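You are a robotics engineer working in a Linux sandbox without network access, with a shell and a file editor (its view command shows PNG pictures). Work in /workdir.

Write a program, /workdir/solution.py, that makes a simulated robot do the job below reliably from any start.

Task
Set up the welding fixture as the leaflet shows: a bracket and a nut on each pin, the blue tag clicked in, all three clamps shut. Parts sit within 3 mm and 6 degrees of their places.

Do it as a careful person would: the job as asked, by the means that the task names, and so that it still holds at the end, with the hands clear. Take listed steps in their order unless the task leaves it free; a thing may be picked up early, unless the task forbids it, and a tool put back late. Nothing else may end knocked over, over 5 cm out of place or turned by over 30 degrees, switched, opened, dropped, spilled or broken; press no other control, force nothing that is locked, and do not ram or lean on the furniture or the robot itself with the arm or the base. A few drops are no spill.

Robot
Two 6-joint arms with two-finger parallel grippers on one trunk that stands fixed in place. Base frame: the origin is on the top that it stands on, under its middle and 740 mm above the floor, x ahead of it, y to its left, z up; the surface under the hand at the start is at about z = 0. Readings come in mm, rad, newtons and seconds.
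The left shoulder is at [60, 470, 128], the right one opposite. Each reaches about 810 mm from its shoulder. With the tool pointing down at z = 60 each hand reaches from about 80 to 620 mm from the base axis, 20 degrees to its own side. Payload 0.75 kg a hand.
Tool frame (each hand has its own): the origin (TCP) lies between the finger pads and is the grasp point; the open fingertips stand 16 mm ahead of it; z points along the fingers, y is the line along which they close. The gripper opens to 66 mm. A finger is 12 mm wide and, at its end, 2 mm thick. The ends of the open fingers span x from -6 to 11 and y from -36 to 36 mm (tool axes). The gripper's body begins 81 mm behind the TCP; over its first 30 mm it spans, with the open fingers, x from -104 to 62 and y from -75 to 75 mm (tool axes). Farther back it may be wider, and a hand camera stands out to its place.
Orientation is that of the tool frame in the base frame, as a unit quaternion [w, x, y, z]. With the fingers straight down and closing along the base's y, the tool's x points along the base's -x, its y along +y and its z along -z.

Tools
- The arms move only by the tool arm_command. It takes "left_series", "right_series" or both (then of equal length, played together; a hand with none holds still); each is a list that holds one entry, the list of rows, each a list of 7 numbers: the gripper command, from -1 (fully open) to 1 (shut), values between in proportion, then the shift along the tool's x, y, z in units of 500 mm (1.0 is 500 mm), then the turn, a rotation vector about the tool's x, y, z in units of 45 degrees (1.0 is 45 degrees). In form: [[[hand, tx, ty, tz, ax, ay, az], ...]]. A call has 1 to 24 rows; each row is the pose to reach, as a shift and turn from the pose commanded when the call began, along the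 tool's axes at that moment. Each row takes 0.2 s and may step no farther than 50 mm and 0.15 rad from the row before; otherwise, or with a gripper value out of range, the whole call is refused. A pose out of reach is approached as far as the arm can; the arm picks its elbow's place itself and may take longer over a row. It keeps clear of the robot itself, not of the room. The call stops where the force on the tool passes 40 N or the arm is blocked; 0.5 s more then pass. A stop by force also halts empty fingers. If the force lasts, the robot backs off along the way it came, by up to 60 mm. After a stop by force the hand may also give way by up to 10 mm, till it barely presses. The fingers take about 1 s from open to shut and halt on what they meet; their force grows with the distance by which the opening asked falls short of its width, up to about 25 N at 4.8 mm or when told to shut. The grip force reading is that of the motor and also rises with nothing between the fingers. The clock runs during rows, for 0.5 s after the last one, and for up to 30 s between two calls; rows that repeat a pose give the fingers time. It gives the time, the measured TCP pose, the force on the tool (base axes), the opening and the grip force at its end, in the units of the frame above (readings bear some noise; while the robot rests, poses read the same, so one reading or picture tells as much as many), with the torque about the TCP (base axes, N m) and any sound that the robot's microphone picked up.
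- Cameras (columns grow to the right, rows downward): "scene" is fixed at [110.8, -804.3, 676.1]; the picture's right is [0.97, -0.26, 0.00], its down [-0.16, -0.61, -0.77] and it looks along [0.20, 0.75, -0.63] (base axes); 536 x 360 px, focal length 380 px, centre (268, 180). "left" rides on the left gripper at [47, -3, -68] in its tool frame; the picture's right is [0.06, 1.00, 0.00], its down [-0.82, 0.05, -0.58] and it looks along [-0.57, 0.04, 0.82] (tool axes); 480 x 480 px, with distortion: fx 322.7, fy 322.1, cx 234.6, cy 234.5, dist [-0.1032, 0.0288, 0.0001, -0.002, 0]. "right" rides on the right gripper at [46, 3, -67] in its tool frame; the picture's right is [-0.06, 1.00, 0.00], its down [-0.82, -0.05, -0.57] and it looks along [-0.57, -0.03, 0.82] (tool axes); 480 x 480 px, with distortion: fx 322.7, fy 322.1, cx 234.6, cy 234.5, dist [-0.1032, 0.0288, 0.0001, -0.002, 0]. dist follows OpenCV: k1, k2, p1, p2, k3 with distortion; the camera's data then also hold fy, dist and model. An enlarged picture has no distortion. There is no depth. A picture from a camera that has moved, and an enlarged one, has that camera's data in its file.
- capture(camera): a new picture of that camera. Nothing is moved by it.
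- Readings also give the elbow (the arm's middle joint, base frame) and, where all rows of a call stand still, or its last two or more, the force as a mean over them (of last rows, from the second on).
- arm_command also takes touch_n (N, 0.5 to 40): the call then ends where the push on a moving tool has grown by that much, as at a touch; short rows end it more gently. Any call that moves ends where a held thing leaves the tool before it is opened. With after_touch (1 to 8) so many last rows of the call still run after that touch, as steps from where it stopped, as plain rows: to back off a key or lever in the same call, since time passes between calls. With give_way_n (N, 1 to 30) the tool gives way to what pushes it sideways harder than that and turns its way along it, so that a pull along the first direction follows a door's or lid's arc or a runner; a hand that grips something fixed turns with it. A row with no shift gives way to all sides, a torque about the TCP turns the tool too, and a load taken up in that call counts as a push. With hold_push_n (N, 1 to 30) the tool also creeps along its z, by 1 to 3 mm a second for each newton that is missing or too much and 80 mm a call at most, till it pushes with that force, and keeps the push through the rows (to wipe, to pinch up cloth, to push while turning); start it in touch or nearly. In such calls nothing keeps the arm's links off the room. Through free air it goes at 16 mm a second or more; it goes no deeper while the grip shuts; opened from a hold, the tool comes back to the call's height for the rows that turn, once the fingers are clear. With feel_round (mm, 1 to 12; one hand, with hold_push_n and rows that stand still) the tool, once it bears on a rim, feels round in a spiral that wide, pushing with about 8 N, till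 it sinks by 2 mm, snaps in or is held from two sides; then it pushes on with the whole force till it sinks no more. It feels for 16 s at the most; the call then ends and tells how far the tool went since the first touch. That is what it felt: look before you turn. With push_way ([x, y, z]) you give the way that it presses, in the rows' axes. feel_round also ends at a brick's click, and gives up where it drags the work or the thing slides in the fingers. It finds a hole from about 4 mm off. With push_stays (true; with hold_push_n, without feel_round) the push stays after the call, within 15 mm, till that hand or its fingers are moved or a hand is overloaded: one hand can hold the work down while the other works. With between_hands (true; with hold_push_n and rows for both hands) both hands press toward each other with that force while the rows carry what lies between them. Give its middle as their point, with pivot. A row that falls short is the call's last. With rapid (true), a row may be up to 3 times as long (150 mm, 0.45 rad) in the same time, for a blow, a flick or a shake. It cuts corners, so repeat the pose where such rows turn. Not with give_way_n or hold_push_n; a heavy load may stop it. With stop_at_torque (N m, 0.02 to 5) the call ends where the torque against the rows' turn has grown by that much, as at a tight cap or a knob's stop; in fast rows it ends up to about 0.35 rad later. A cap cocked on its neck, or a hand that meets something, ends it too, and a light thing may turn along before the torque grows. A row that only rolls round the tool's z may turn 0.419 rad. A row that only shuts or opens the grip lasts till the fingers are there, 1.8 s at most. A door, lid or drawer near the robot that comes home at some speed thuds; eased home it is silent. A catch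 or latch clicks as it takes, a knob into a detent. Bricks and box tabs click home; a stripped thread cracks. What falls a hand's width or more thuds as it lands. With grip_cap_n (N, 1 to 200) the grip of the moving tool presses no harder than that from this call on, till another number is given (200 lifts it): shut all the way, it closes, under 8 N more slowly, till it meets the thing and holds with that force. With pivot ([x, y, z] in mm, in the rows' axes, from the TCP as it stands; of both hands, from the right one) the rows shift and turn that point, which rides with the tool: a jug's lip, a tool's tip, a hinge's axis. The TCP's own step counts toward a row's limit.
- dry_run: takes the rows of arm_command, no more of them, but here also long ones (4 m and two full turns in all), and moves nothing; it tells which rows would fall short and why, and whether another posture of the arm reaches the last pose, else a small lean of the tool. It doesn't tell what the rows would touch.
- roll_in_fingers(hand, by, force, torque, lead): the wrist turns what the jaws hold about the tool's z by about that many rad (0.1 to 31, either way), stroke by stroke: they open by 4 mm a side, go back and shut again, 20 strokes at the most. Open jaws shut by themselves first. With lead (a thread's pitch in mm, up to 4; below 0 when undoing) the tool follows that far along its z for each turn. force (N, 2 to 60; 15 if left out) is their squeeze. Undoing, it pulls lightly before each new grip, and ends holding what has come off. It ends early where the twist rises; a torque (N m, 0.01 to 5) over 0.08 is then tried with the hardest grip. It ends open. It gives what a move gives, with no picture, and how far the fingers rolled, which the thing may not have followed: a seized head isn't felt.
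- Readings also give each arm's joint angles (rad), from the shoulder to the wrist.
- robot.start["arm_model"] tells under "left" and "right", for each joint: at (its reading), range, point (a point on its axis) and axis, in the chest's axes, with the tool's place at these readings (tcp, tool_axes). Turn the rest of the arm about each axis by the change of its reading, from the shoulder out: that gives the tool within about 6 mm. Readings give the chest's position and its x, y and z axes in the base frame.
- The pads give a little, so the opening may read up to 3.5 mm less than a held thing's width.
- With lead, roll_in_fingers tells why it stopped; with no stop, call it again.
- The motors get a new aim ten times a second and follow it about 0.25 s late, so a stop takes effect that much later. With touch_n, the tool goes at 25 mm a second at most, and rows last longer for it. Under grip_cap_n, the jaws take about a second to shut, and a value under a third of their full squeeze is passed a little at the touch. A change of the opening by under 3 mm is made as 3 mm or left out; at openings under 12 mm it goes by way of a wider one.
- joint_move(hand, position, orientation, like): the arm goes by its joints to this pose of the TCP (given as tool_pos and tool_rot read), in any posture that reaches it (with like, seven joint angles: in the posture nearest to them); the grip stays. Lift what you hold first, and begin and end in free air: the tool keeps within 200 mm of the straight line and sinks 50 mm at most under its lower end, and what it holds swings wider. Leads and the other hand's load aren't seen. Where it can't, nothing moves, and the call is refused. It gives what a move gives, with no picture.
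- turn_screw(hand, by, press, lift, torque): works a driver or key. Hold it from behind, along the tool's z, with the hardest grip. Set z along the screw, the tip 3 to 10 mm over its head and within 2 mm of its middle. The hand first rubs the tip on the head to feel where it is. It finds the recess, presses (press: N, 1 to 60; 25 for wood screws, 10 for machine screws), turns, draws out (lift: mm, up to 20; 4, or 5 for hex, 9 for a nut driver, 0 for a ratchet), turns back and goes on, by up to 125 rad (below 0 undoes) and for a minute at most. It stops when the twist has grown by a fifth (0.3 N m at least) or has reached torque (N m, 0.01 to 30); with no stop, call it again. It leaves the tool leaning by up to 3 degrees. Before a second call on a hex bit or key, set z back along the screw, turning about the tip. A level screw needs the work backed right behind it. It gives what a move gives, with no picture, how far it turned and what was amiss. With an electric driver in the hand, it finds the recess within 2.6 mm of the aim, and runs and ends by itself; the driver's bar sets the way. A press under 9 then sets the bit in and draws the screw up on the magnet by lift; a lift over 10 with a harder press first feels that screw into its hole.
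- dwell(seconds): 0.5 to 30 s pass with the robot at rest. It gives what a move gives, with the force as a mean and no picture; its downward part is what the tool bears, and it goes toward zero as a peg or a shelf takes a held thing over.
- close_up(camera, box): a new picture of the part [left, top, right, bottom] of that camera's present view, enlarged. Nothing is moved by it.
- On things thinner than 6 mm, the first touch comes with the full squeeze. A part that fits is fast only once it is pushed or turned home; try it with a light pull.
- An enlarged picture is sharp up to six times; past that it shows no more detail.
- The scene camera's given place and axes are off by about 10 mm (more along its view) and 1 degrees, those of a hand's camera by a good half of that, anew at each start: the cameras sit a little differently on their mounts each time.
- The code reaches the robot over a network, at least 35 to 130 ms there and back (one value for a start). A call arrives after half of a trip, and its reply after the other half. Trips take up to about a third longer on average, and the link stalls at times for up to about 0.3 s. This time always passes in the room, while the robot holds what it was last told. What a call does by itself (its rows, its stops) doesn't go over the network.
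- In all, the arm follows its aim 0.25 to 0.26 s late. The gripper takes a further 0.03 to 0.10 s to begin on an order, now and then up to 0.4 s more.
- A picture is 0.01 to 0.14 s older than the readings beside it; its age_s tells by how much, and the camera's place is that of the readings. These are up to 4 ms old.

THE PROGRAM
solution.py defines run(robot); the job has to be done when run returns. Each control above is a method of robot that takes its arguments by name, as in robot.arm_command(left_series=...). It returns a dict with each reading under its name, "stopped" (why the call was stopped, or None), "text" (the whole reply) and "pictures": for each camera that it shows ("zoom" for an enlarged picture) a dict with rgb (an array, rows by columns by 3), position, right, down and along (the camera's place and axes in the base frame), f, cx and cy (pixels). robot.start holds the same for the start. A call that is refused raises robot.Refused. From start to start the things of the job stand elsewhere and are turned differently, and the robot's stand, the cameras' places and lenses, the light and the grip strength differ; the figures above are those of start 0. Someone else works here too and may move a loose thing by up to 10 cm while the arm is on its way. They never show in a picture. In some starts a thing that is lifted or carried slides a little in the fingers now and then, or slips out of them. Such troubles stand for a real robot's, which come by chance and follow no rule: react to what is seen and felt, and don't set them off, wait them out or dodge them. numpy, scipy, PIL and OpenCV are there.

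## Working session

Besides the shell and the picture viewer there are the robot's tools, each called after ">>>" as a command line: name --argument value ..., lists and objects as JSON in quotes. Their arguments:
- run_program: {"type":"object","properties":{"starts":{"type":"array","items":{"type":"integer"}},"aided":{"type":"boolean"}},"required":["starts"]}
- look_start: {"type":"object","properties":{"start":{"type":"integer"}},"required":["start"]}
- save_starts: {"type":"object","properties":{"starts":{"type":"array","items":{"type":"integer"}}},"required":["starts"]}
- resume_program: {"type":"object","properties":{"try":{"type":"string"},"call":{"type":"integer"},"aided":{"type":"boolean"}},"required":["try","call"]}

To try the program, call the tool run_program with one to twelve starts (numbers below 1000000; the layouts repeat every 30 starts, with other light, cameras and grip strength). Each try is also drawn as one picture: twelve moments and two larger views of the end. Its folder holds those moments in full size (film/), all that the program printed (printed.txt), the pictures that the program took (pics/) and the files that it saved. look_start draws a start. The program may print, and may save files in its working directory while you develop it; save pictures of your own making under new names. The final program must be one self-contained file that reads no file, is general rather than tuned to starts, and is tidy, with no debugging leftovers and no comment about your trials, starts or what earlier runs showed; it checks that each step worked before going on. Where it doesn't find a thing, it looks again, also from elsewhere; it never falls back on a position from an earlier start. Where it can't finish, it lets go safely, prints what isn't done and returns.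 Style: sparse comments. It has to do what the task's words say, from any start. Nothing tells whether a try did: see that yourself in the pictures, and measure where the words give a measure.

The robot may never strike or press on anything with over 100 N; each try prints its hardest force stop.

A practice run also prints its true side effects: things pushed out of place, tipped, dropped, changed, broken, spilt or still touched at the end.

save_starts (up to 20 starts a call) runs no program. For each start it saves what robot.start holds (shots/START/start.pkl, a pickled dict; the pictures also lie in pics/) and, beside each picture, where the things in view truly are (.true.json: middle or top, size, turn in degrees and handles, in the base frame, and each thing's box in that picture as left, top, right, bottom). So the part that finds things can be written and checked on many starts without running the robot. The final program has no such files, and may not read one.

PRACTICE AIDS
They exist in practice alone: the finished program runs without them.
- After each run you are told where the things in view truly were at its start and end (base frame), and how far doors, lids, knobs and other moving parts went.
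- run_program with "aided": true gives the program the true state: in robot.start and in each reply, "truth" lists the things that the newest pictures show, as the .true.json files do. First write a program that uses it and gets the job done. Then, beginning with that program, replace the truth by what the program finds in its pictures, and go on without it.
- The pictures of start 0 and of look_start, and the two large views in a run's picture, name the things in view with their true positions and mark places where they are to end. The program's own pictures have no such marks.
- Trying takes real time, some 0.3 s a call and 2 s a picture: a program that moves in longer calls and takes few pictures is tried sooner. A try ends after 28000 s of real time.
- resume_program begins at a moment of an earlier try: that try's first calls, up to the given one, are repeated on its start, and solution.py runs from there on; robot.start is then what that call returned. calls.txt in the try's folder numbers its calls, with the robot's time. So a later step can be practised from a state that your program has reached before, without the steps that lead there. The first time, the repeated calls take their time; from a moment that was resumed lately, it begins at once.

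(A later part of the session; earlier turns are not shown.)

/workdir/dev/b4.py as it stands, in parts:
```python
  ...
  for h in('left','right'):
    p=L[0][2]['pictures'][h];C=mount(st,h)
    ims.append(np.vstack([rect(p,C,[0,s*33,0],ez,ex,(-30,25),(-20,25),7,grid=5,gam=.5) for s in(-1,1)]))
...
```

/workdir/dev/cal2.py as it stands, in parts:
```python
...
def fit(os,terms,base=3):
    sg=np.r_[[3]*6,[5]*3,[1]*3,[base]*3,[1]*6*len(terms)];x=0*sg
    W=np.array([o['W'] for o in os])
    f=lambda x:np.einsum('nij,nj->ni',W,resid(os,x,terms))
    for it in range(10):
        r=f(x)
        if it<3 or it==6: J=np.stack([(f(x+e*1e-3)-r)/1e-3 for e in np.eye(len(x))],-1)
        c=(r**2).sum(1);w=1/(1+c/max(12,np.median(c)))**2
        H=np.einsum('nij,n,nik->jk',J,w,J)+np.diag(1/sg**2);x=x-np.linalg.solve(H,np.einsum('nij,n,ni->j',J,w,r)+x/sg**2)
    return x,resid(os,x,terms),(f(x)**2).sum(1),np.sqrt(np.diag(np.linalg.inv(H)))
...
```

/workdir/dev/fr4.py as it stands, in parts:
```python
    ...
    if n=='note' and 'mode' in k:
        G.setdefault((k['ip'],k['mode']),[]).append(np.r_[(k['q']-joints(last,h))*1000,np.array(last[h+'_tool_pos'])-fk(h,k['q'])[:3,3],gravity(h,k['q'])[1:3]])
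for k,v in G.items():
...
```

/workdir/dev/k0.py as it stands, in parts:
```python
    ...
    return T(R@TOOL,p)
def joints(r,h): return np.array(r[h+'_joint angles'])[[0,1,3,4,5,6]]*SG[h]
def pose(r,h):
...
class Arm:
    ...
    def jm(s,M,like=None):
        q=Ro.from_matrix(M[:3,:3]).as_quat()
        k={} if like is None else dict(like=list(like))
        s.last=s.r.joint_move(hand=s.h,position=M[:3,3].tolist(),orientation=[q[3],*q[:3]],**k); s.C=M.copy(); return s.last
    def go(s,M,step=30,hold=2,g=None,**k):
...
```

View /workdir/v/a.png

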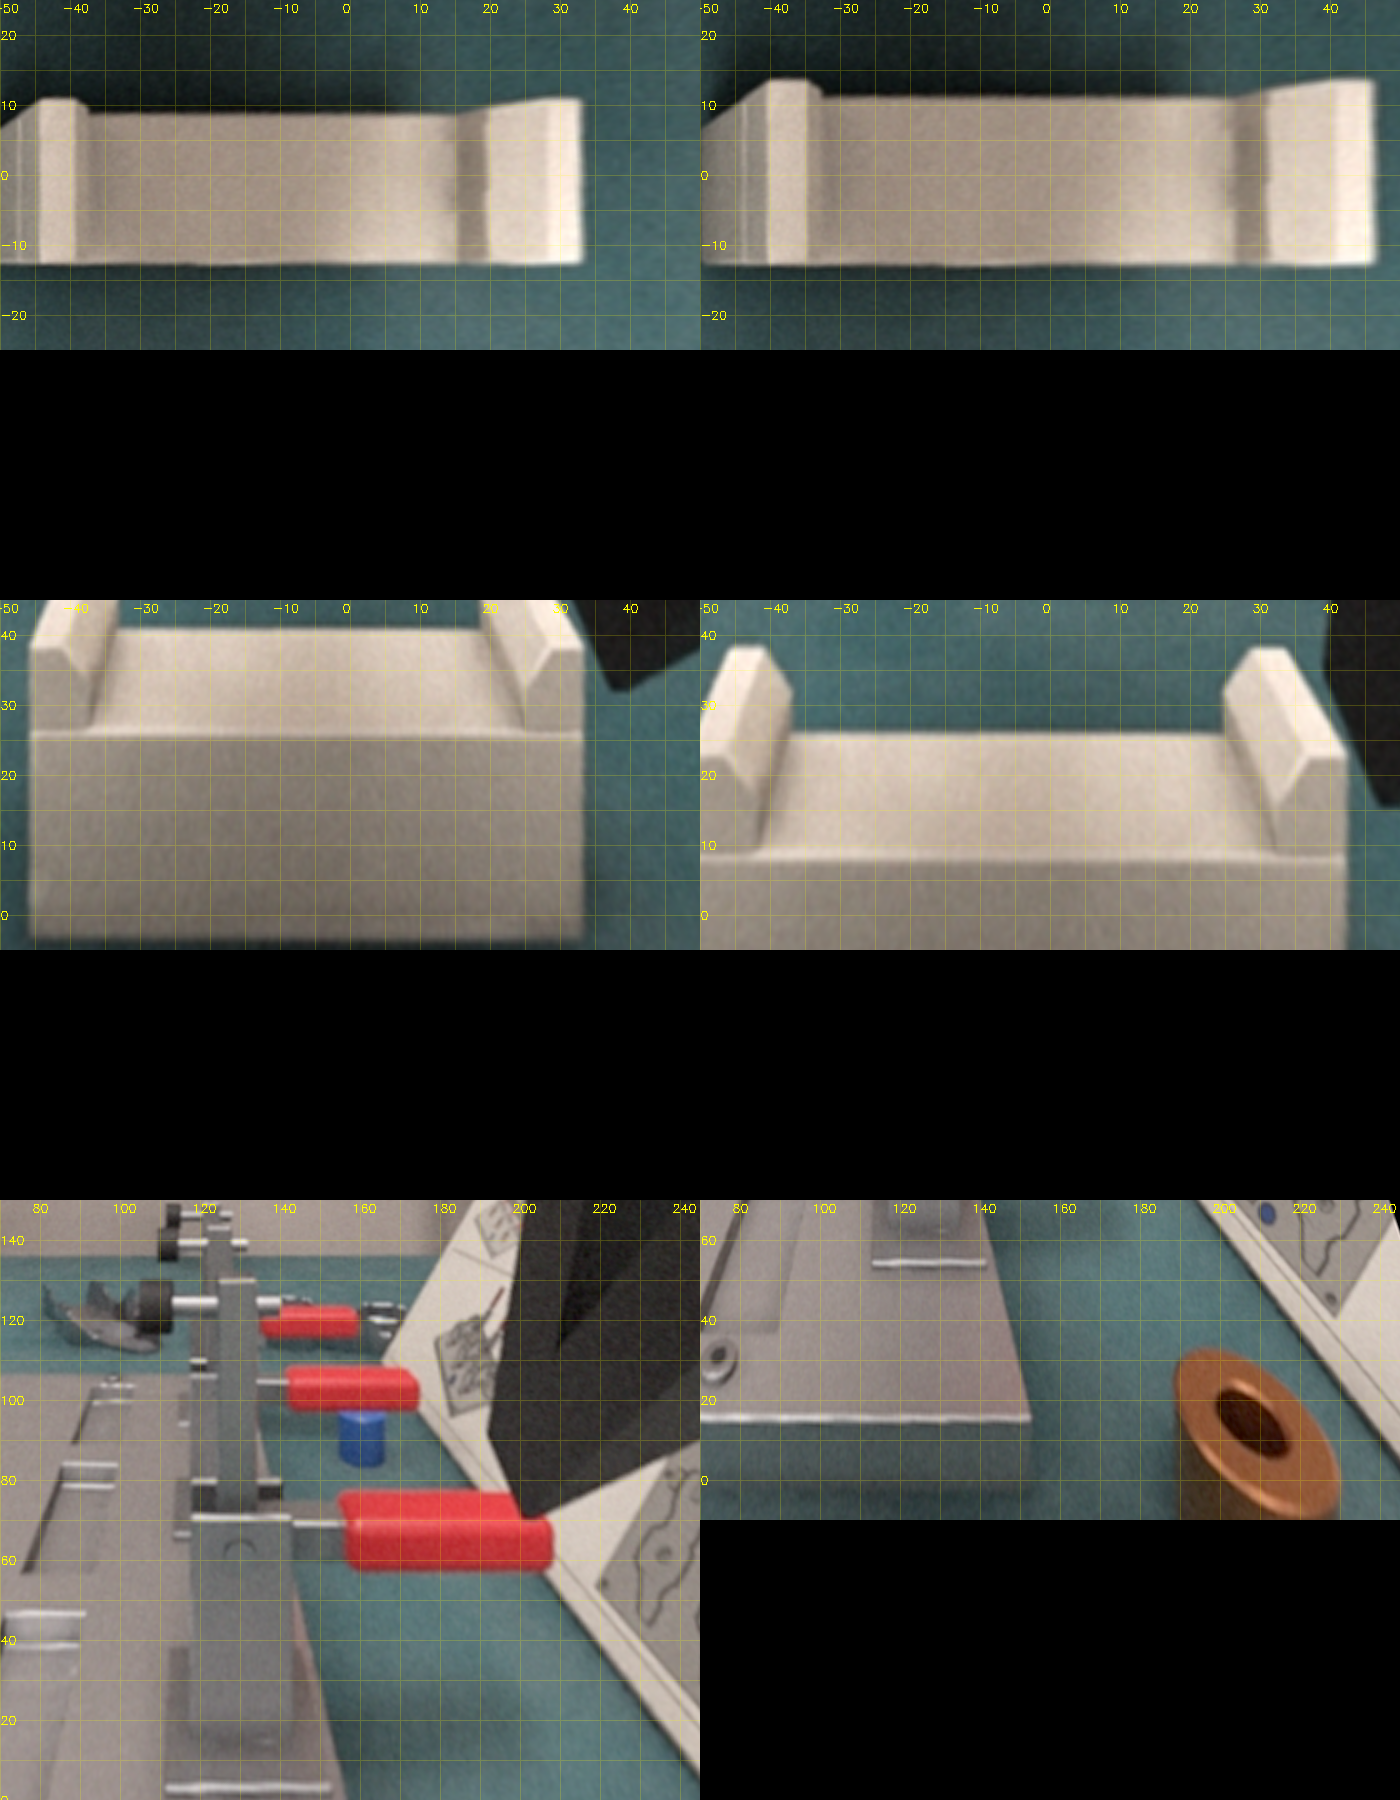

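```bash
mkdir -p /workdir/src; cd /workdir/src; cat > a_geometry.py <<'E'
"""Sets up the welding fixture: tag, electrodes, pins, rest blocks, brackets, nuts, clamps.

Lengths are in mm, angles in rad, poses are 4 x 4 matrices. The working frame lies on the
table under the plate's middle pocket, with x toward the clamps and z up.
"""
import itertools
import math

import cv2
import numpy as np
from scipy.spatial import ConvexHull
from scipy.spatial.transform import Rotation


class Failed(Exception):
    """A step did not work."""


# ---------------------------------------------------------------- poses

def shift(x=0.0, y=0.0, z=0.0):
    return np.array([[1, 0, 0, x], [0, 1, 0, y], [0, 0, 1, z], [0, 0, 0, 1.0]])


def rx(a):
    c, s = math.cos(a), math.sin(a)
    return np.array([[1, 0, 0, 0], [0, c, -s, 0], [0, s, c, 0], [0, 0, 0, 1]])


def ry(a):
    c, s = math.cos(a), math.sin(a)
    return np.array([[c, 0, s, 0], [0, 1, 0, 0], [-s, 0, c, 0], [0, 0, 0, 1]])


def rz(a):
    c, s = math.cos(a), math.sin(a)
    return np.array([[c, -s, 0, 0], [s, c, 0, 0], [0, 0, 1, 0], [0, 0, 0, 1]])


def inv(pose):
    out = np.eye(4)
    out[:3, :3] = pose[:3, :3].T
    out[:3, 3] = -out[:3, :3] @ pose[:3, 3]
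    return out


def from_vector(v):
    out = shift(*v[:3])
    out[:3, :3] = cv2.Rodrigues(np.array(v[3:], float))[0]
    return out


def to_vector(pose):
    return np.r_[pose[:3, 3], Rotation.from_matrix(pose[:3, :3]).as_rotvec()]


def apply(pose, points):
    return np.asarray(points) @ pose[:3, :3].T + pose[:3, 3]


def norm(v):
    return np.linalg.norm(v, axis=-1)


def apart(a, b):
    return norm(a[:2, 3] - b[:2, 3])


def heading(pose):
    return math.atan2(pose[1, 0], pose[0, 0])


def pointing_down(yaw=0.0, pitch=0.0, roll=0.0):
    """Tool axes; a positive pitch swings the fingers toward the heading yaw."""
    return rz(yaw) @ ry(-pitch) @ rx(roll) @ np.diag([-1.0, 1, -1, 1])


# ---------------------------------------------------------------- arm kinematics, from the shoulder

ELBOW, FOREARM, HAND = np.array([59.55, 0, 300]), 300.0, 199.7
UPPER_ARM, ELBOW_BEND = norm(ELBOW), math.atan2(ELBOW[0], ELBOW[2])
LOWEST = np.array([-2.9, -1.7, 0.50, -2.9, 0.30, -2.95])
HIGHEST = np.array([2.9, 1.18, 3.02, 2.9, 2.14, 2.95])
MASSES = ((0, 0.79, (20.7, 0, 226)), (1, 0.73, (187, 0, 0)), (2, 0.115, (47, 0, 10)), (3, 0.84, (108, 0, 18)))


def links(q):
    upper = rz(q[0]) @ ry(q[1])
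    fore = upper @ shift(*ELBOW) @ ry(q[2] - math.pi / 2)
    wrist = fore @ rx(q[3]) @ shift(FOREARM) @ ry(q[4])
    return upper, fore, wrist, wrist @ rx(q[5])


def forward(q):
    return links(q)[3] @ shift(HAND) @ ry(math.pi / 2)


def inverse(pose):
    wrist = pose[:3, 3] - HAND * pose[:3, 2]
    out = math.hypot(wrist[0], wrist[1])
    span = math.hypot(out, wrist[2])
    if not 20 < span < UPPER_ARM + FOREARM:
        return None
    at_shoulder = math.acos((UPPER_ARM ** 2 + span ** 2 - FOREARM ** 2) / (2 * UPPER_ARM * span))
    at_elbow = math.acos((UPPER_ARM ** 2 + FOREARM ** 2 - span ** 2) / (2 * UPPER_ARM * FOREARM))
    q = [math.atan2(wrist[1], wrist[0]), math.atan2(out, wrist[2]) - at_shoulder - ELBOW_BEND,
         math.pi - at_elbow + ELBOW_BEND]
    w = (rz(q[0]) @ ry(q[1] + q[2] - math.pi / 2)).T @ pose @ ry(-math.pi / 2)
    return np.array(q + [math.atan2(w[1, 0], -w[2, 0]), math.acos(np.clip(w[0, 0], -1, 1)),
                         math.atan2(w[0, 1], w[0, 2])])


def weight_torques(q):
    """Torque of the arm's own weight (N m) at the shoulder and the elbow."""
    frames = links(q)
    outward = np.array([math.cos(q[0]), math.sin(q[0]), 0])
    torques = np.zeros(6)
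    for link, mass, centre in MASSES:
        for joint in (1, 2)[:link + 1]:
            torques[joint] += 0.00981 * mass * (apply(frames[link], centre) - frames[joint - 1][:3, 3]) @ outward
    return torques


E
cat > b_shapes.py <<'E'
# ---------------------------------------------------------------- shapes

def box(x0, x1, y0, y1, z0, z1):
    return list(itertools.product((x0, x1), (y0, y1), (z0, z1)))


def ring(radius, z, x=0.0, y=0.0, sides=48):
    a = np.linspace(0, 2 * math.pi, sides + 1) + math.pi / 2
    return np.c_[x + radius * np.cos(a), y + radius * np.sin(a), np.full(sides + 1, z)]


def drum(radius, z0, z1, top_radius=None, sides=16):
    return np.r_[ring(radius, z0, sides=sides), ring(top_radius or radius, z1, sides=sides)]


def frame(x0, x1, y0, y1, z):
    return [(x0, y0, z), (x1, y0, z), (x1, y1, z), (x0, y1, z), (x0, y0, z)]


def sample_line(line, step):
    line = np.array(line, float)
    along = np.r_[0, np.cumsum(norm(np.diff(line, axis=0)))]
    count = max(1, round(along[-1] / step))
    at = (np.arange(count) + 0.5) * along[-1] / count
    i = np.searchsorted(along, at) - 1
    tangents = (line[i + 1] - line[i]) / (along[i + 1] - along[i])[:, None]
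    return line[i] + tangents * (at - along[i])[:, None], tangents


class Shape:
    """Convex pieces, and the edges that a camera sees of them.

    rims are edges of recesses, seen well only from across; barrels (radius, z0, z1) add outlines.
    """

    def __init__(self, pieces, lines=(), rims=(), barrels=(), step=2.0):
        self.pieces = [np.array(piece, float) for piece in pieces]
        self.hulls = [ConvexHull(piece) for piece in self.pieces]
        planes = [np.unique(hull.equations.round(4) + 0.0, axis=0) for hull in self.hulls]
        self.planes = np.concatenate(planes)
        self.starts = np.cumsum([0] + [len(p) for p in planes[:-1]])
        corners = np.concatenate(self.pieces)
        self.low, self.high = corners.min(0), corners.max(0)
        self.centre, self.radius = (self.low + self.high) / 2, norm(self.high - self.low) / 2
        self.barrels, self.step = barrels, step
        self.lines = [sample_line(line, step) for line in lines]
        self.rims = [sample_line(rim, step / 2) for rim in rims]

    def cloud(self, step):
        points = []
        for hull in self.hulls:
            for corners in hull.points[hull.simplices]:
                n = math.ceil(2 * norm(corners - np.roll(corners, 1, 0)).max() / step)
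                points.append(np.array([(i, j, n - i - j) for i in range(n + 1) for j in range(n + 1 - i)]) @ corners / n)
        points = np.concatenate(points)
        corners = np.concatenate([hull.points[hull.vertices] for hull in self.hulls])
        return np.r_[thin_out(corners, step / 3), thin_out(points, step)]

    def edges(self, eye):
        parts = list(self.lines)
        for points, tangents in self.rims:
            sight = eye - points
            across = (np.cross([0, 0, 1], tangents) * sight).sum(1) > 0.08 * norm(sight)
            parts.append((points[across], tangents[across]))
        for radius, z0, z1 in self.barrels:
            if norm(eye[:2]) > 1.5 * radius:
                for side in (-1, 1):
                    a = math.atan2(eye[1], eye[0]) + side * math.acos(radius / norm(eye[:2]))
                    x, y = radius * math.cos(a), radius * math.sin(a)
                    parts.append(sample_line([(x, y, z0), (x, y, z1)], self.step))
        return [np.concatenate(column) for column in zip(*parts)]


def thin_out(points, step):
    return points[np.unique(np.round(points / step), axis=0, return_index=True)[1]]


class Thing:
    def __init__(self, shape, pose, kind=None):
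        self.shape, self.pose, self.kind = shape, pose, kind

    def distance(self, points, within=30.0):
        """Distance of each point, never overstated and capped at within."""
        shape, local = self.shape, apply(inv(self.pose), points)
        near = ((local > shape.low - within) & (local < shape.high + within)).all(1)
        out = np.full(len(local), within)
        if near.any():
            over = local[near] @ shape.planes[:, :3].T + shape.planes[:, 3]
            out[near] = np.minimum(np.maximum.reduceat(over, shape.starts, axis=1).min(1), within)
        return out

    def hides(self, points, eye, grown=0.0):
        """Whether the line of sight to each point passes through this thing."""
        shape, back = self.shape, inv(self.pose)
        local, eye = apply(back, points), apply(back, eye)
        sight = local - eye
        nearest = np.clip(sight @ (shape.centre - eye) / (sight ** 2).sum(1), 0, 1)
        near = norm(eye + sight * nearest[:, None] - shape.centre) < shape.radius + 2 * abs(grown)
        out = np.zeros(len(local), bool)
        if near.any():
            a = local[near] @ shape.planes[:, :3].T + shape.planes[:, 3] - grown
            b = shape.planes[:, :3] @ eye + shape.planes[:, 3] - grown
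            cross = a / np.where(a == b, 1, a - b)
            enter = np.maximum.reduceat(np.where(a > 0, np.where(b > 0, 2, cross), 0), shape.starts, axis=1)
            leave = np.minimum.reduceat(np.where((a <= 0) & (b > 0), cross, 1), shape.starts, axis=1)
            out[near] = (enter < leave).any(1)
        return out


def bracket_shape():
    # Along each wall: x, y of its outer face and its height; the hole is the origin.
    walls = (((-97, 21, 23), (-90, 26, 26), (-85, 27.5, 27), (-66, 27.5, 27), (-60, 26, 22), (-55, 27, 19),
              (-33, 27, 19), (-27, 24, 19), (-17, 32, 28), (-11, 32, 33), (1, 32, 33), (14, 32, 21), (22, 26, 20),
              (33, 23, 20), (40, 24, 22), (45, 29, 24), (61, 29, 24), (68, 29, 15)),
             ((-97, -19, 22), (-91, -24, 25), (-85, -26, 26), (-62, -26, 26), (-55, -24, 22), (-48, -21, 18),
              (-40, -18.5, 18), (-30, -17.5, 18), (-22, -20, 19), (-12, -31, 27), (0, -32, 27), (20, -32, 27),
              (26, -30, 26), (36, -12, 6), (68, 8, 3)))
    pieces, lines = [], [ring(4.8, 2), [(-97, -17, 2), (-97, 19, 2)], [(68, 9, 2), (68, 27, 2)]]
    for wall, inward in zip(walls, (-2, 2)):
        lines.append(np.array(wall) + (0, inward / 2, 0))
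        for ends in zip(wall, wall[1:]):
            pieces.append([(x, y + dy, z) for x, y, top in ends for dy in (0, inward) for z in (0, top)])
    for cuts in ((-97, -88, -62, -40), (-40, -28), (-28, -15, 14, 28), (28, 36), (36, 45, 68)):
        pieces.append([(x, np.interp(x, *np.array(wall).T[:2]), z) for x in cuts for wall in walls for z in (0, 2)])
    return Shape(pieces, lines)


def block_shape():
    ear = ((31, 29.5), (31, 35.5), (34.5, 42), (39.5, 42), (39.5, 29.5))
    pieces, lines = [box(-39.5, 39.5, -12, 12, 0, 29.5)], [frame(-39.5, 39.5, -12, 12, 0)]
    for side in (-1, 1):
        pieces.append([(side * x, y, z) for x, z in ear for y in (-12, 12)])
        lines += [frame(side * 34.5, side * 39.5, -12, 12, 42), [(-31, side * 12, 29.5), (31, side * 12, 29.5)]]
        lines += [[(side * 39.5, y, 0), (side * 39.5, y, 42)] for y in (-12, 12)]
    return Shape(pieces, lines)


def finger_shape(side):
    sections = ((16, -2.3, 8, 2), (0, -5, 12.5, 9), (-45, -15, 26, 25), (-72, -22, 27, 25))
    rings = [box(x0, x1, 0, side * thick, z, z) for z, x0, x1, thick in sections]
    return Shape([a + b for a, b in zip(rings, rings[1:])])


STATIONS = (-100.0, 0.0, 100.0)
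TOP, POCKET_FLOOR, TAG_FLOOR, SLOT_FLOOR = 20.0, 10.0, 10.0, 10.0
TAG_PLACE, SLOT_X = (-62.0, -50.0), 74.6
PIVOT_X, PIVOT_Z = 127.0, 66.0
HOLDER_TOP, HOLDER_ROW = 20.0, (-60, 0, 60)

PLATE = Shape([box(-85, 155, -160, 160, 0, TOP)], [frame(-85, 155, -160, 160, TOP)],
              [ring(12.8, TOP, *TAG_PLACE)] + [ring(15.8, TOP, 0, y) for y in STATIONS]
              + [frame(SLOT_X - 12.6, SLOT_X + 12.6, y - 40.2, y + 40.2, TOP) for y in STATIONS], step=6)
CLAMP_FOOT = Shape([box(-20, 20, -20, 20, TOP, TOP + 4), box(-13, 13, -11, 11, TOP, 75)])
# About the pivot, as it stands when open.
LEVER = Shape([box(-6, 6, -6, 6, 0, 68), box(-27, 13, -8, 8, 52, 68), box(0, 80, -6.5, 6.5, -7.5, 7.5)])
LEAFLET = Shape([[(x, y, z) for x, z in ((0, 0), (193, 0), (193, 265)) for y in (-210, 210)]],
                [[(0, -210, 2), (191, -210, 265), (191, 210, 265), (0, 210, 2), (0, -210, 2)]], step=8)
MAST = Shape([drum(50, 0, 120), drum(28, 120, 900)])
ARM_FOOT = Shape([drum(108, 0, 30), drum(72, 30, 160)])
HOLDER = Shape([box(-34, 34, -85, 85, 0, HOLDER_TOP)],
               [frame(-34, 34, -85, 85, HOLDER_TOP), frame(-34, 34, -85, 85, 0)], step=4)
TAG = Shape([drum(12, 0, 25)], [ring(12, 25), ring(12, 0)], barrels=[(12, 0, 25)], step=1.5)
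ELECTRODE = Shape([drum(15, 0, 30)], [ring(15, 30), ring(6.5, 30), ring(15, 0)], barrels=[(15, 0, 30)], step=1.5)
PIN = Shape([drum(6, 0, 29), drum(4.4, 29, 46), drum(4.4, 46, 53, 2.3)], [ring(6, 0), ring(6, 29), ring(2.3, 53)],
            barrels=[(6, 0, 29), (4.4, 29, 46)], step=1)
NUT = Shape([drum(9.8, 0, 8, sides=6)], [ring(9.8, 8, sides=6), ring(4.8, 8), ring(9.8, 0, sides=6)], step=1)
BLOCK = block_shape()
BRACKET = bracket_shape()

FINGERS = {side: finger_shape(side) for side in (-1, 1)}
FINGER_CLOUDS = {side: finger.cloud(8) for side, finger in FINGERS.items()}
BODY_CLOUD = Shape([box(-22, 22, -75, 75, -105, -75), box(-40, 25, -32, 32, -215, -100),
                    box(-115, -40, -26, 26, -142, -92), box(25, 62, -14, 14, -100, -68)]).cloud(18)


E
cat > c_vision.py <<'E'
# ---------------------------------------------------------------- seeing

def camera_pose(picture):
    u, _, v = np.linalg.svd(np.array([picture["right"], picture["down"], picture["along"]]).T)
    pose = shift(*picture["position"])
    pose[:3, :3] = u @ v
    return pose


class Fit:
    """An edge fit: the pose, its information, how many edge points were in sight and the share that matched."""

    def __init__(self, pose, information=None, count=0, share=0.0):
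        self.pose, self.information, self.count, self.share = pose, information, count, share


class View:
    """An undistorted picture of a hand's camera."""

    def __init__(self, picture, arm):
        self.arm, self.width = arm, arm.width
        self.q = inverse(inv(arm.shoulder) @ camera_pose(picture) @ inv(arm.given_mount))
        self.focal = np.array([picture["f"], picture.get("fy", picture["f"])])
        self.middle = np.array([picture["cx"], picture["cy"]])
        self.size = np.array(picture["rgb"].shape[1::-1])
        lens = np.r_[np.c_[np.diag(self.focal), self.middle], [[0, 0, 1]]]
        maps = cv2.initUndistortRectifyMap(lens, np.array(picture.get("dist", np.zeros(5)), float), None, lens,
                                           tuple(self.size), cv2.CV_32FC1)
        self.rgb = cv2.remap(picture["rgb"], *maps, cv2.INTER_CUBIC, borderMode=cv2.BORDER_REPLICATE)
        self.place()

    def place(self):
        self.tool = self.arm.tool_at(self.q)
        self.camera = self.tool @ self.arm.mount
        self.eye = self.camera[:3, 3]
        self.fingers = [Thing(shape, self.tool @ shift(y=side * self.width / 2)) for side, shape in FINGERS.items()]

    def blurred(self, sigma):
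        return cv2.GaussianBlur(self.rgb.astype(np.float32), (0, 0), sigma)

    def project(self, pose, points):
        local = apply(inv(self.camera) @ pose, points)
        return local[..., :2] / np.maximum(local[..., 2:], 1) * self.focal + self.middle

    def on_level(self, pixels, z):
        flat = (np.asarray(pixels) - self.middle) / self.focal
        rays = np.c_[flat, np.ones(len(flat))] @ self.camera[:3, :3].T
        return self.eye + rays * ((z - self.eye[2]) / np.minimum(rays[:, 2], -0.05))[:, None]

    def in_sight(self, points, others):
        pixels = self.project(np.eye(4), points)
        seen = ((pixels > 4) & (pixels < self.size - 5)).all(1)
        for other in self.fingers + list(others):
            seen[seen] = ~other.hides(points[seen], self.eye, 0.7)
        return seen

    def edges(self, shape, pose, others):
        points, tangents = shape.edges(apply(inv(pose), self.eye))
        world = apply(pose, points)
        lifted = world + 1.2 * (self.eye - world) / norm(self.eye - world)[:, None]
        seen = self.in_sight(lifted, others) & ~Thing(shape, pose).hides(world, self.eye, -0.25)
        return points[seen], tangents[seen]

    def normals(self, pose, points, tangents):
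        pixels = self.project(pose, points)
        along = self.project(pose, points + 0.1 * tangents) - pixels
        return pixels, along[:, ::-1] * (-1, 1) / (norm(along)[:, None] + 1e-9)

    def scan(self, shape, pose, others, reach, turn=0.0, axes=(0, 1)):
        """Best match of the edges on a grid of shifts along two of the shape's axes and turns about its z."""
        points, tangents = self.edges(shape, pose, others)
        if len(points) < 8:
            return pose
        points, tangents = (column[::len(column) // 160 + 1] for column in (points, tangents))
        pixel = norm(apply(pose, shape.centre) - self.eye) / self.focal[0]
        step = max(pixel, reach / 16)
        image = self.blurred(step / pixel)
        gradient = [cv2.Sobel(image, -1, dx, 1 - dx) * step / pixel / 8 for dx in (1, 0)]
        steps = np.arange(-round(reach / step), round(reach / step) + 1) * step
        shifts = np.array(list(itertools.product(steps, steps))) @ np.eye(3)[list(axes)]
        turns = math.ceil(turn * shape.radius / step / 2)
        best = (-1, pose)
        for angle in np.linspace(-turn, turn, 2 * turns + 1) if turns else [0]:
            turned = pose @ rz(angle)
            normals = self.normals(turned, points, tangents)[1].astype(np.float32)
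            pixels = self.project(turned, points + shifts[:, None]).astype(np.float32)
            across = norm(sum(cv2.remap(g, pixels, None, cv2.INTER_LINEAR) * normals[:, i, None]
                              for i, g in enumerate(gradient)))
            scores = (across / (across + 8)).mean(1) * (1 - 0.1 * (norm(shifts) / reach) ** 2)
            if scores.max() > best[0]:
                best = (scores.max(), turned @ shift(*shifts[scores.argmax()]))
        return best[1]

    def fit(self, shape, pose, others, spread, prior=None, ranges=(4, 3, 2, 1.5)):
        """Draws the shape's edges onto the picture's; spread is the prior's deviation along the shape's axes."""
        prior = pose if prior is None else prior
        stiffness = np.diag(1 / np.array(spread, float) ** 2)
        image = self.blurred(0.7)
        for reach in ranges:
            points, tangents = self.edges(shape, pose, others)
            if len(points) < 8:
                return Fit(pose)
            pixels, normals = self.normals(pose, points, tangents)
            offsets, found = nearest_edges(image, pixels, normals, reach)
            targets = pixels + normals * offsets[:, None]
            for _ in range(3):
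                relative = inv(self.camera) @ pose
                local = apply(relative, points)
                misses = ((self.project(pose, points) - targets) * normals).sum(1)
                pull = normals * self.focal / local[:, 2:]
                pull = np.c_[pull, -(pull * local[:, :2]).sum(1) / local[:, 2]] @ relative[:3, :3]
                slopes = np.c_[pull, np.cross(points, pull)]
                weights = found / (1 + (3 * misses / reach) ** 2)
                information = slopes.T @ (slopes * weights[:, None])
                error = slopes.T @ (weights * misses) + stiffness @ to_vector(inv(prior) @ pose)
                pose = pose @ from_vector(-np.linalg.solve(information + stiffness, error))
        return Fit(pose, information, len(points), float((found & (abs(misses) < 0.8)).mean()))

    def colours(self):
        """Masks of what is not the table's teal, by the colour names of the parts."""
        r, g, b = cv2.split(self.blurred(1.0))
        teal = (g - r) / (g + r + 12)
        table = (teal > 0.1) & (teal < 0.45) & (b < 1.45 * g) & (g > 30)
        level, light = (np.median(teal[table]), np.median(g[table])) if table.sum() > 2000 else (0.25, 80)
        plain = teal < 0.45 * level
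        return {"any": plain, "white": plain & (g > light) & (r < 1.5 * b),
                "blue": (b > 1.45 * g + 4) & (b > 1.8 * r),
                "copper": (r > 1.7 * b + 6) & (r > 1.25 * g) & (g > 1.15 * b),
                "red": (r > 2.3 * g) & (r > 2 * b) & (r > 50) & (g < 1.3 * b)}

    def open_table(self, others, level=0.0):
        """Mask of the pixels whose sight reaches the level past the fingers and the given things."""
        u, v = np.meshgrid(np.arange(0, self.size[0], 4) + 1.5, np.arange(0, self.size[1], 4) + 1.5)
        points = self.on_level(np.c_[u.ravel(), v.ravel()], level + 1)
        seen = norm(points - self.eye) < 2.2 * (self.eye[2] - level)
        for other in self.fingers + list(others):
            seen[seen] = ~other.hides(points[seen], self.eye, 2.0 if other in self.fingers else 3.0)
        return cv2.resize(seen.reshape(u.shape).astype(np.uint8), tuple(self.size), interpolation=cv2.INTER_NEAREST) > 0

    def outline(self, shape, pose, corner, size):
        mask = np.zeros((size, size), np.uint8)
        for piece in shape.pieces:
            pixels = np.clip(self.project(pose, piece) - corner, -2000, 2000)
            cv2.fillConvexPoly(mask, cv2.convexHull(np.round(pixels * 8).astype(np.int32)), 1, shift=3)
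        return mask

    def match(self, shape, poses, inside, outside, slack):
        """The pose, shifted by up to slack, whose outline is filled with the colour and has none around it."""
        centre = apply(poses[0], shape.centre)
        scale = self.focal[0] / max(apply(inv(self.camera), centre)[2], 40)
        half, slide, rim = (math.ceil(length * scale) for length in (1.35 * shape.radius + 8, slack, 7))
        middle = np.round(self.project(np.eye(4), centre))
        cut = shift(*(half + slide - middle))[:2, [0, 1, 3]]
        inside, outside = (cv2.warpAffine(m, cut, (2 * (half + slide) + 1,) * 2) for m in (inside, outside))
        best = (-9, poses[0])
        for pose in poses:
            body = self.outline(shape, pose, middle - half, 2 * half + 1)
            around = cv2.dilate(body, cv2.getStructuringElement(cv2.MORPH_ELLIPSE, (2 * rim + 1,) * 2)) - body
            scores = sum(cv2.matchTemplate(image, mask.astype(np.float32) / max(mask.sum(), 1), cv2.TM_CCORR)
                         for image, mask in ((inside, body), (-outside, around))) / 2
            _, score, _, place = cv2.minMaxLoc(scores)
            if score > best[0]:
                pixel = self.project(np.eye(4), centre) + place - slide
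                best = (score, shift(*(self.on_level([pixel], centre[2])[0] - centre)) @ pose)
        return best


def nearest_edges(image, pixels, normals, reach):
    """Offset along each normal to the strongest near edge, and whether there is one."""
    steps = np.arange(-reach - 1, reach + 1.01, 0.5)
    across = pixels[:, None] + steps[:, None] * normals[:, None]
    along = (normals[:, ::-1] * (-1, 1))[:, None]
    profiles = sum(cv2.remap(image, (across + k * along).astype(np.float32), None, cv2.INTER_LINEAR,
                             borderMode=cv2.BORDER_REPLICATE) for k in (-1, 0, 1)) / 3
    slopes = norm(np.gradient(profiles, steps, axis=1)) / math.sqrt(3)
    before, here, after = slopes[:, :-2], slopes[:, 1:-1], slopes[:, 2:]
    peaks = np.where((here >= before) & (here > after), here, 0)
    best = np.arange(len(pixels)), np.argmax(peaks * np.exp(-(steps[1:-1] / reach) ** 2), axis=1)
    bend = np.minimum(before[best] - 2 * here[best] + after[best], -1e-6)
    offsets = steps[1:-1][best[1]] + np.clip(0.25 * (before[best] - after[best]) / bend, -0.5, 0.5)
    return offsets, peaks[best] > 1.5 + 0.006 * profiles.mean((1, 2))


def find_plate(views):
    """Rough pose of the plate: a rectangle that is not table, with three red handles behind it."""
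    cell = 4
    grid = np.stack(np.meshgrid(np.arange(-100, 750, cell), np.arange(-450, 450, cell), indexing="ij"), -1)
    solid, handles = np.zeros((2, *grid.shape[:2]), np.float32)
    for view in views:
        colours, seen = view.colours(), view.open_table([])
        for image, z, total in ((colours["any"] * 2 - 1, TOP, solid), (colours["red"], PIVOT_Z, handles)):
            pixels = view.project(shift(z=z), np.dstack([grid, np.zeros(grid.shape[:2])])).astype(np.float32)
            total += cv2.remap((image * seen).astype(np.float32), pixels, None, cv2.INTER_LINEAR)
    solid, handles = np.clip(solid, -1, 1), cv2.dilate(np.clip(handles, 0, 1), np.ones((5, 5)))
    window = np.stack(np.meshgrid(*[np.arange(-65, 66) * cell] * 2, indexing="ij"), -1)
    found = []
    for yaw in np.radians(np.arange(-40, 41, 2)):
        x, y = np.moveaxis(window @ rz(yaw)[:2, :2], -1, 0)
        out = np.maximum(abs(x - 35) - 120, abs(y) - 160)
        body = np.select([out < -30, out < 0, (out < 25) & (x < 150)], [0.4, 1, -1])
        grips = (abs(x - PIVOT_X - 54) < 28) & (abs((y + 50) % 100 - 50) < 8) & (abs(y) < 120)
        scores = sum(cv2.filter2D(image, -1, (weight * mask / abs(mask).sum()).astype(np.float32), borderType=0)
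                     for image, mask, weight in ((solid, body, 1), (handles, grips, 0.3)))
        found.append((scores.max(), yaw, *grid.reshape(-1, 2)[scores.argmax()]))
    _, yaw, x, y = max(found)
    return shift(x, y) @ rz(yaw)


E
cat > d_arm.py <<'E'
# ---------------------------------------------------------------- one arm

WIDEST = 66.0
# The soft joints trail their command: by sag and friction per N m of load, and by friction without load.
SAG = np.array([0, 3.0, 1.9, 0, 0, 0]) / 1000
LOAD_FRICTION = np.array([0, 2.0, 1.1, 0, 0, 0]) / 1000
FRICTION = np.array([2.0, 2.5, 2.5, 2.5, 3.5, 3.0]) / 1000
# Calibration: joint offsets, the camera's seat on its mount, the shoulder's place.
CALIBRATION_SPREAD = np.array([0.1, 0.02, 0.02, 0.04, 0.04, 0.04, 6, 6, 6, 0.01, 0.01, 0.01, 30, 30, 3])


class Arm:
    """Joint values are the motors' readings; poses are true ones, through the calibration."""

    def __init__(self, robot, side):
        self.robot, self.side = robot, side
        self.sign = 1 if side == "left" else -1
        self.joint_signs = np.array([-1, 1, 1, -1, 1, -1]) if side == "left" else np.ones(6)
        self.shoulder = shift(60, 470 * self.sign, 128)
        self.note(robot.start)
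        self.given_mount = inv(self.shoulder @ forward(self.q)) @ camera_pose(robot.start["pictures"][side])
        self.base_frame, self.sightings = np.eye(4), []
        self.set_calibration(np.zeros(15))
        self.opening, self.aim = WIDEST, self.q
        self.lean, self.bias = np.zeros(6), np.zeros(6)
        self.command = self.shoulder @ forward(self.q)
        self.load = None
        self.synced = False

    def note(self, reply):
        self.reply, self.width = reply, reply[self.side + "_gripper_width"]
        q = np.delete(reply[self.side + "_joint angles"], 2) * self.joint_signs
        pose = forward(q)
        pose[:3, 3] = reply[self.side + "_tool_pos"] - self.shoulder[:3, 3]
        finer = inverse(pose)
        self.q = finer if finer is not None and abs(finer - q).max() < 0.01 else q

    def set_calibration(self, values):
        self.calibration, self.offsets = values, values[:6]
        self.mount = from_vector(values[6:12]) @ self.given_mount
        self.root = shift(*values[12:]) @ self.base_frame @ self.shoulder

    def calibrate(self):
        """Fits the calibration to all sightings of the plate; returns how many agree with it."""
        def misses(values):
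            self.set_calibration(values)
            return np.array([weight @ to_vector(camera @ inv(self.tool_at(q) @ self.mount))
                             for q, camera, weight in self.sightings])

        values = self.calibration
        for turn in range(8):
            miss = misses(values)
            slopes = np.stack([(misses(values + step) - miss) / 1e-4 for step in np.eye(15) * 1e-4], -1)
            squares = (miss ** 2).sum(1)
            weights = 1 / (1 + squares / max(15, 2 * np.median(squares))) ** 2 if turn > 2 else np.ones(len(miss))
            normal = np.einsum("nij,n,nik->jk", slopes, weights, slopes) + np.diag(CALIBRATION_SPREAD ** -2)
            values = values - np.linalg.solve(
                normal, np.einsum("nij,n,ni->j", slopes, weights, miss) + values / CALIBRATION_SPREAD ** 2)
        return int(((misses(values) ** 2).sum(1) < 40).sum())

    def sight_plate(self, view, fit):
        scatter = np.linalg.inv(fit.information + 1e-6 * np.eye(6)) * 0.3 + np.diag([0.25] * 3 + [0.001] * 3) ** 2
        self.sightings.append((view.q, inv(fit.pose) @ view.camera, np.linalg.cholesky(np.linalg.inv(scatter)).T))

    def tool_at(self, q):
        return self.root @ forward(q + self.offsets)

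    @property
    def tool(self):
        return self.tool_at(self.q)

    def solve(self, pose, slack=0.0):
        q = inverse(inv(self.root) @ pose)
        if q is None:
            return None
        q -= self.offsets
        return q if ((q > LOWEST - slack) & (q < HIGHEST + slack / 3)).all() else None

    def look(self):
        return View(self.robot.capture(camera=self.side)["pictures"][self.side], self)

    def sync(self):
        """Makes the commanded pose known again after a stop; the hand must be in free air."""
        if not self.synced:
            x, y, z, w = Rotation.from_matrix(self.command[:3, :3]).as_quat()
            self.note(self.robot.joint_move(hand=self.side, position=self.command[:3, 3].tolist(),
                                            orientation=[w, x, y, z], like=self.reply[self.side + "_joint angles"]))
            self.synced = True

    def commands(self, path):
        for q in path:
            self.lean = np.clip(self.lean + (q - self.aim) / 0.002, -1, 1)
            self.aim = q
            load = weight_torques(q)
            yield self.shoulder @ forward(q + self.bias - SAG * load + self.lean * (FRICTION + LOAD_FRICTION * abs(load)))

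    def send(self, poses, **options):
        """Plays commanded poses as rows; returns why the arm stopped, if it did."""
        steps, last = [], self.command
        for pose in poses:
            move = to_vector(inv(last) @ pose)
            count = max(1, math.ceil(max(norm(move[:3]) / 48, norm(move[3:]) / 0.145)))
            steps += [last @ from_vector(move * (i + 1) / count) for i in range(count)]
            last = pose
        while steps:
            chunk, steps = steps[:24], steps[24:]
            rows = [[1 - 2 * self.opening / WIDEST,
                     *(to_vector(inv(self.command) @ pose) / np.repeat([500, math.pi / 4], 3)).tolist()] for pose in chunk]
            self.note(self.robot.arm_command(**{self.side + "_series": [rows]}, **options))
            self.command = chunk[-1]
            if self.reply["stopped"]:
                self.command, self.aim, self.synced = self.shoulder @ forward(self.q), self.q, False
                return self.reply["stopped"]
        return None

    def follow(self, path, hold=2, **options):
        return self.send(list(self.commands(list(path) + [path[-1]] * hold)), **options)

    def line(self, goal, step):
        """Joint values along a straight line from the present aim."""
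        start = self.tool_at(self.aim)
        move = to_vector(inv(start) @ goal)
        count = max(1, math.ceil(max(norm(move[:3]) / step, norm(move[3:]) / 0.06)))
        path = [self.solve(start @ from_vector(move * (i + 1) / count), slack=0.12) for i in range(count)]
        if any(q is None for q in path):
            raise Failed("a pose is out of reach")
        return path

    def slide(self, goal, step=8.0, hold=2):
        stop = self.follow(self.line(goal, step), hold)
        if stop:
            raise Failed(stop)

    def learn(self, gain=1.0):
        """Takes what the arm falls short of its aim into the next commands."""
        self.bias = np.clip(self.bias + gain * (self.aim - self.q), -0.03, 0.03)

    def grip(self, opening):
        self.opening = float(np.clip(opening, 0, WIDEST))
        self.send([self.command] * 2)

    def body(self, q, opening):
        """Points on the hand and the forearm, and the room that each needs."""
        frames = links(q + self.offsets)
        hand = np.concatenate([BODY_CLOUD] + [cloud + (0, side * opening / 2, 0) for side, cloud in FINGER_CLOUDS.items()])
        forearm = apply(self.root @ frames[1], np.outer(np.linspace(0, FOREARM, 11), (1, 0, 0)))
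        return (np.r_[apply(self.tool_at(q), hand), forearm],
                np.r_[np.clip((8 - hand[:, 2]) / 15, 0, 5), np.full(len(forearm), 40)])

    def gaps(self, q, opening, things):
        """Spare room between the arm and the table, its own upper arm and each thing."""
        points, needed = self.body(q, opening)
        elbow = apply(self.root @ links(q + self.offsets)[0], ELBOW) - self.root[:3, 3]
        hand = points[:-11] - self.root[:3, 3]
        own = norm(hand - np.clip(hand @ elbow / UPPER_ARM ** 2, 0, 1)[:, None] * elbow).min() - 55
        return np.array([(points[:, 2] - needed).min(), own]
                        + [min((thing.distance(points[:-11]) - needed[:-11]).min(),
                               (thing.distance(points[-11:], 70) - needed[-11:]).min()) for thing in things])


E
```

```text
(no output)
```

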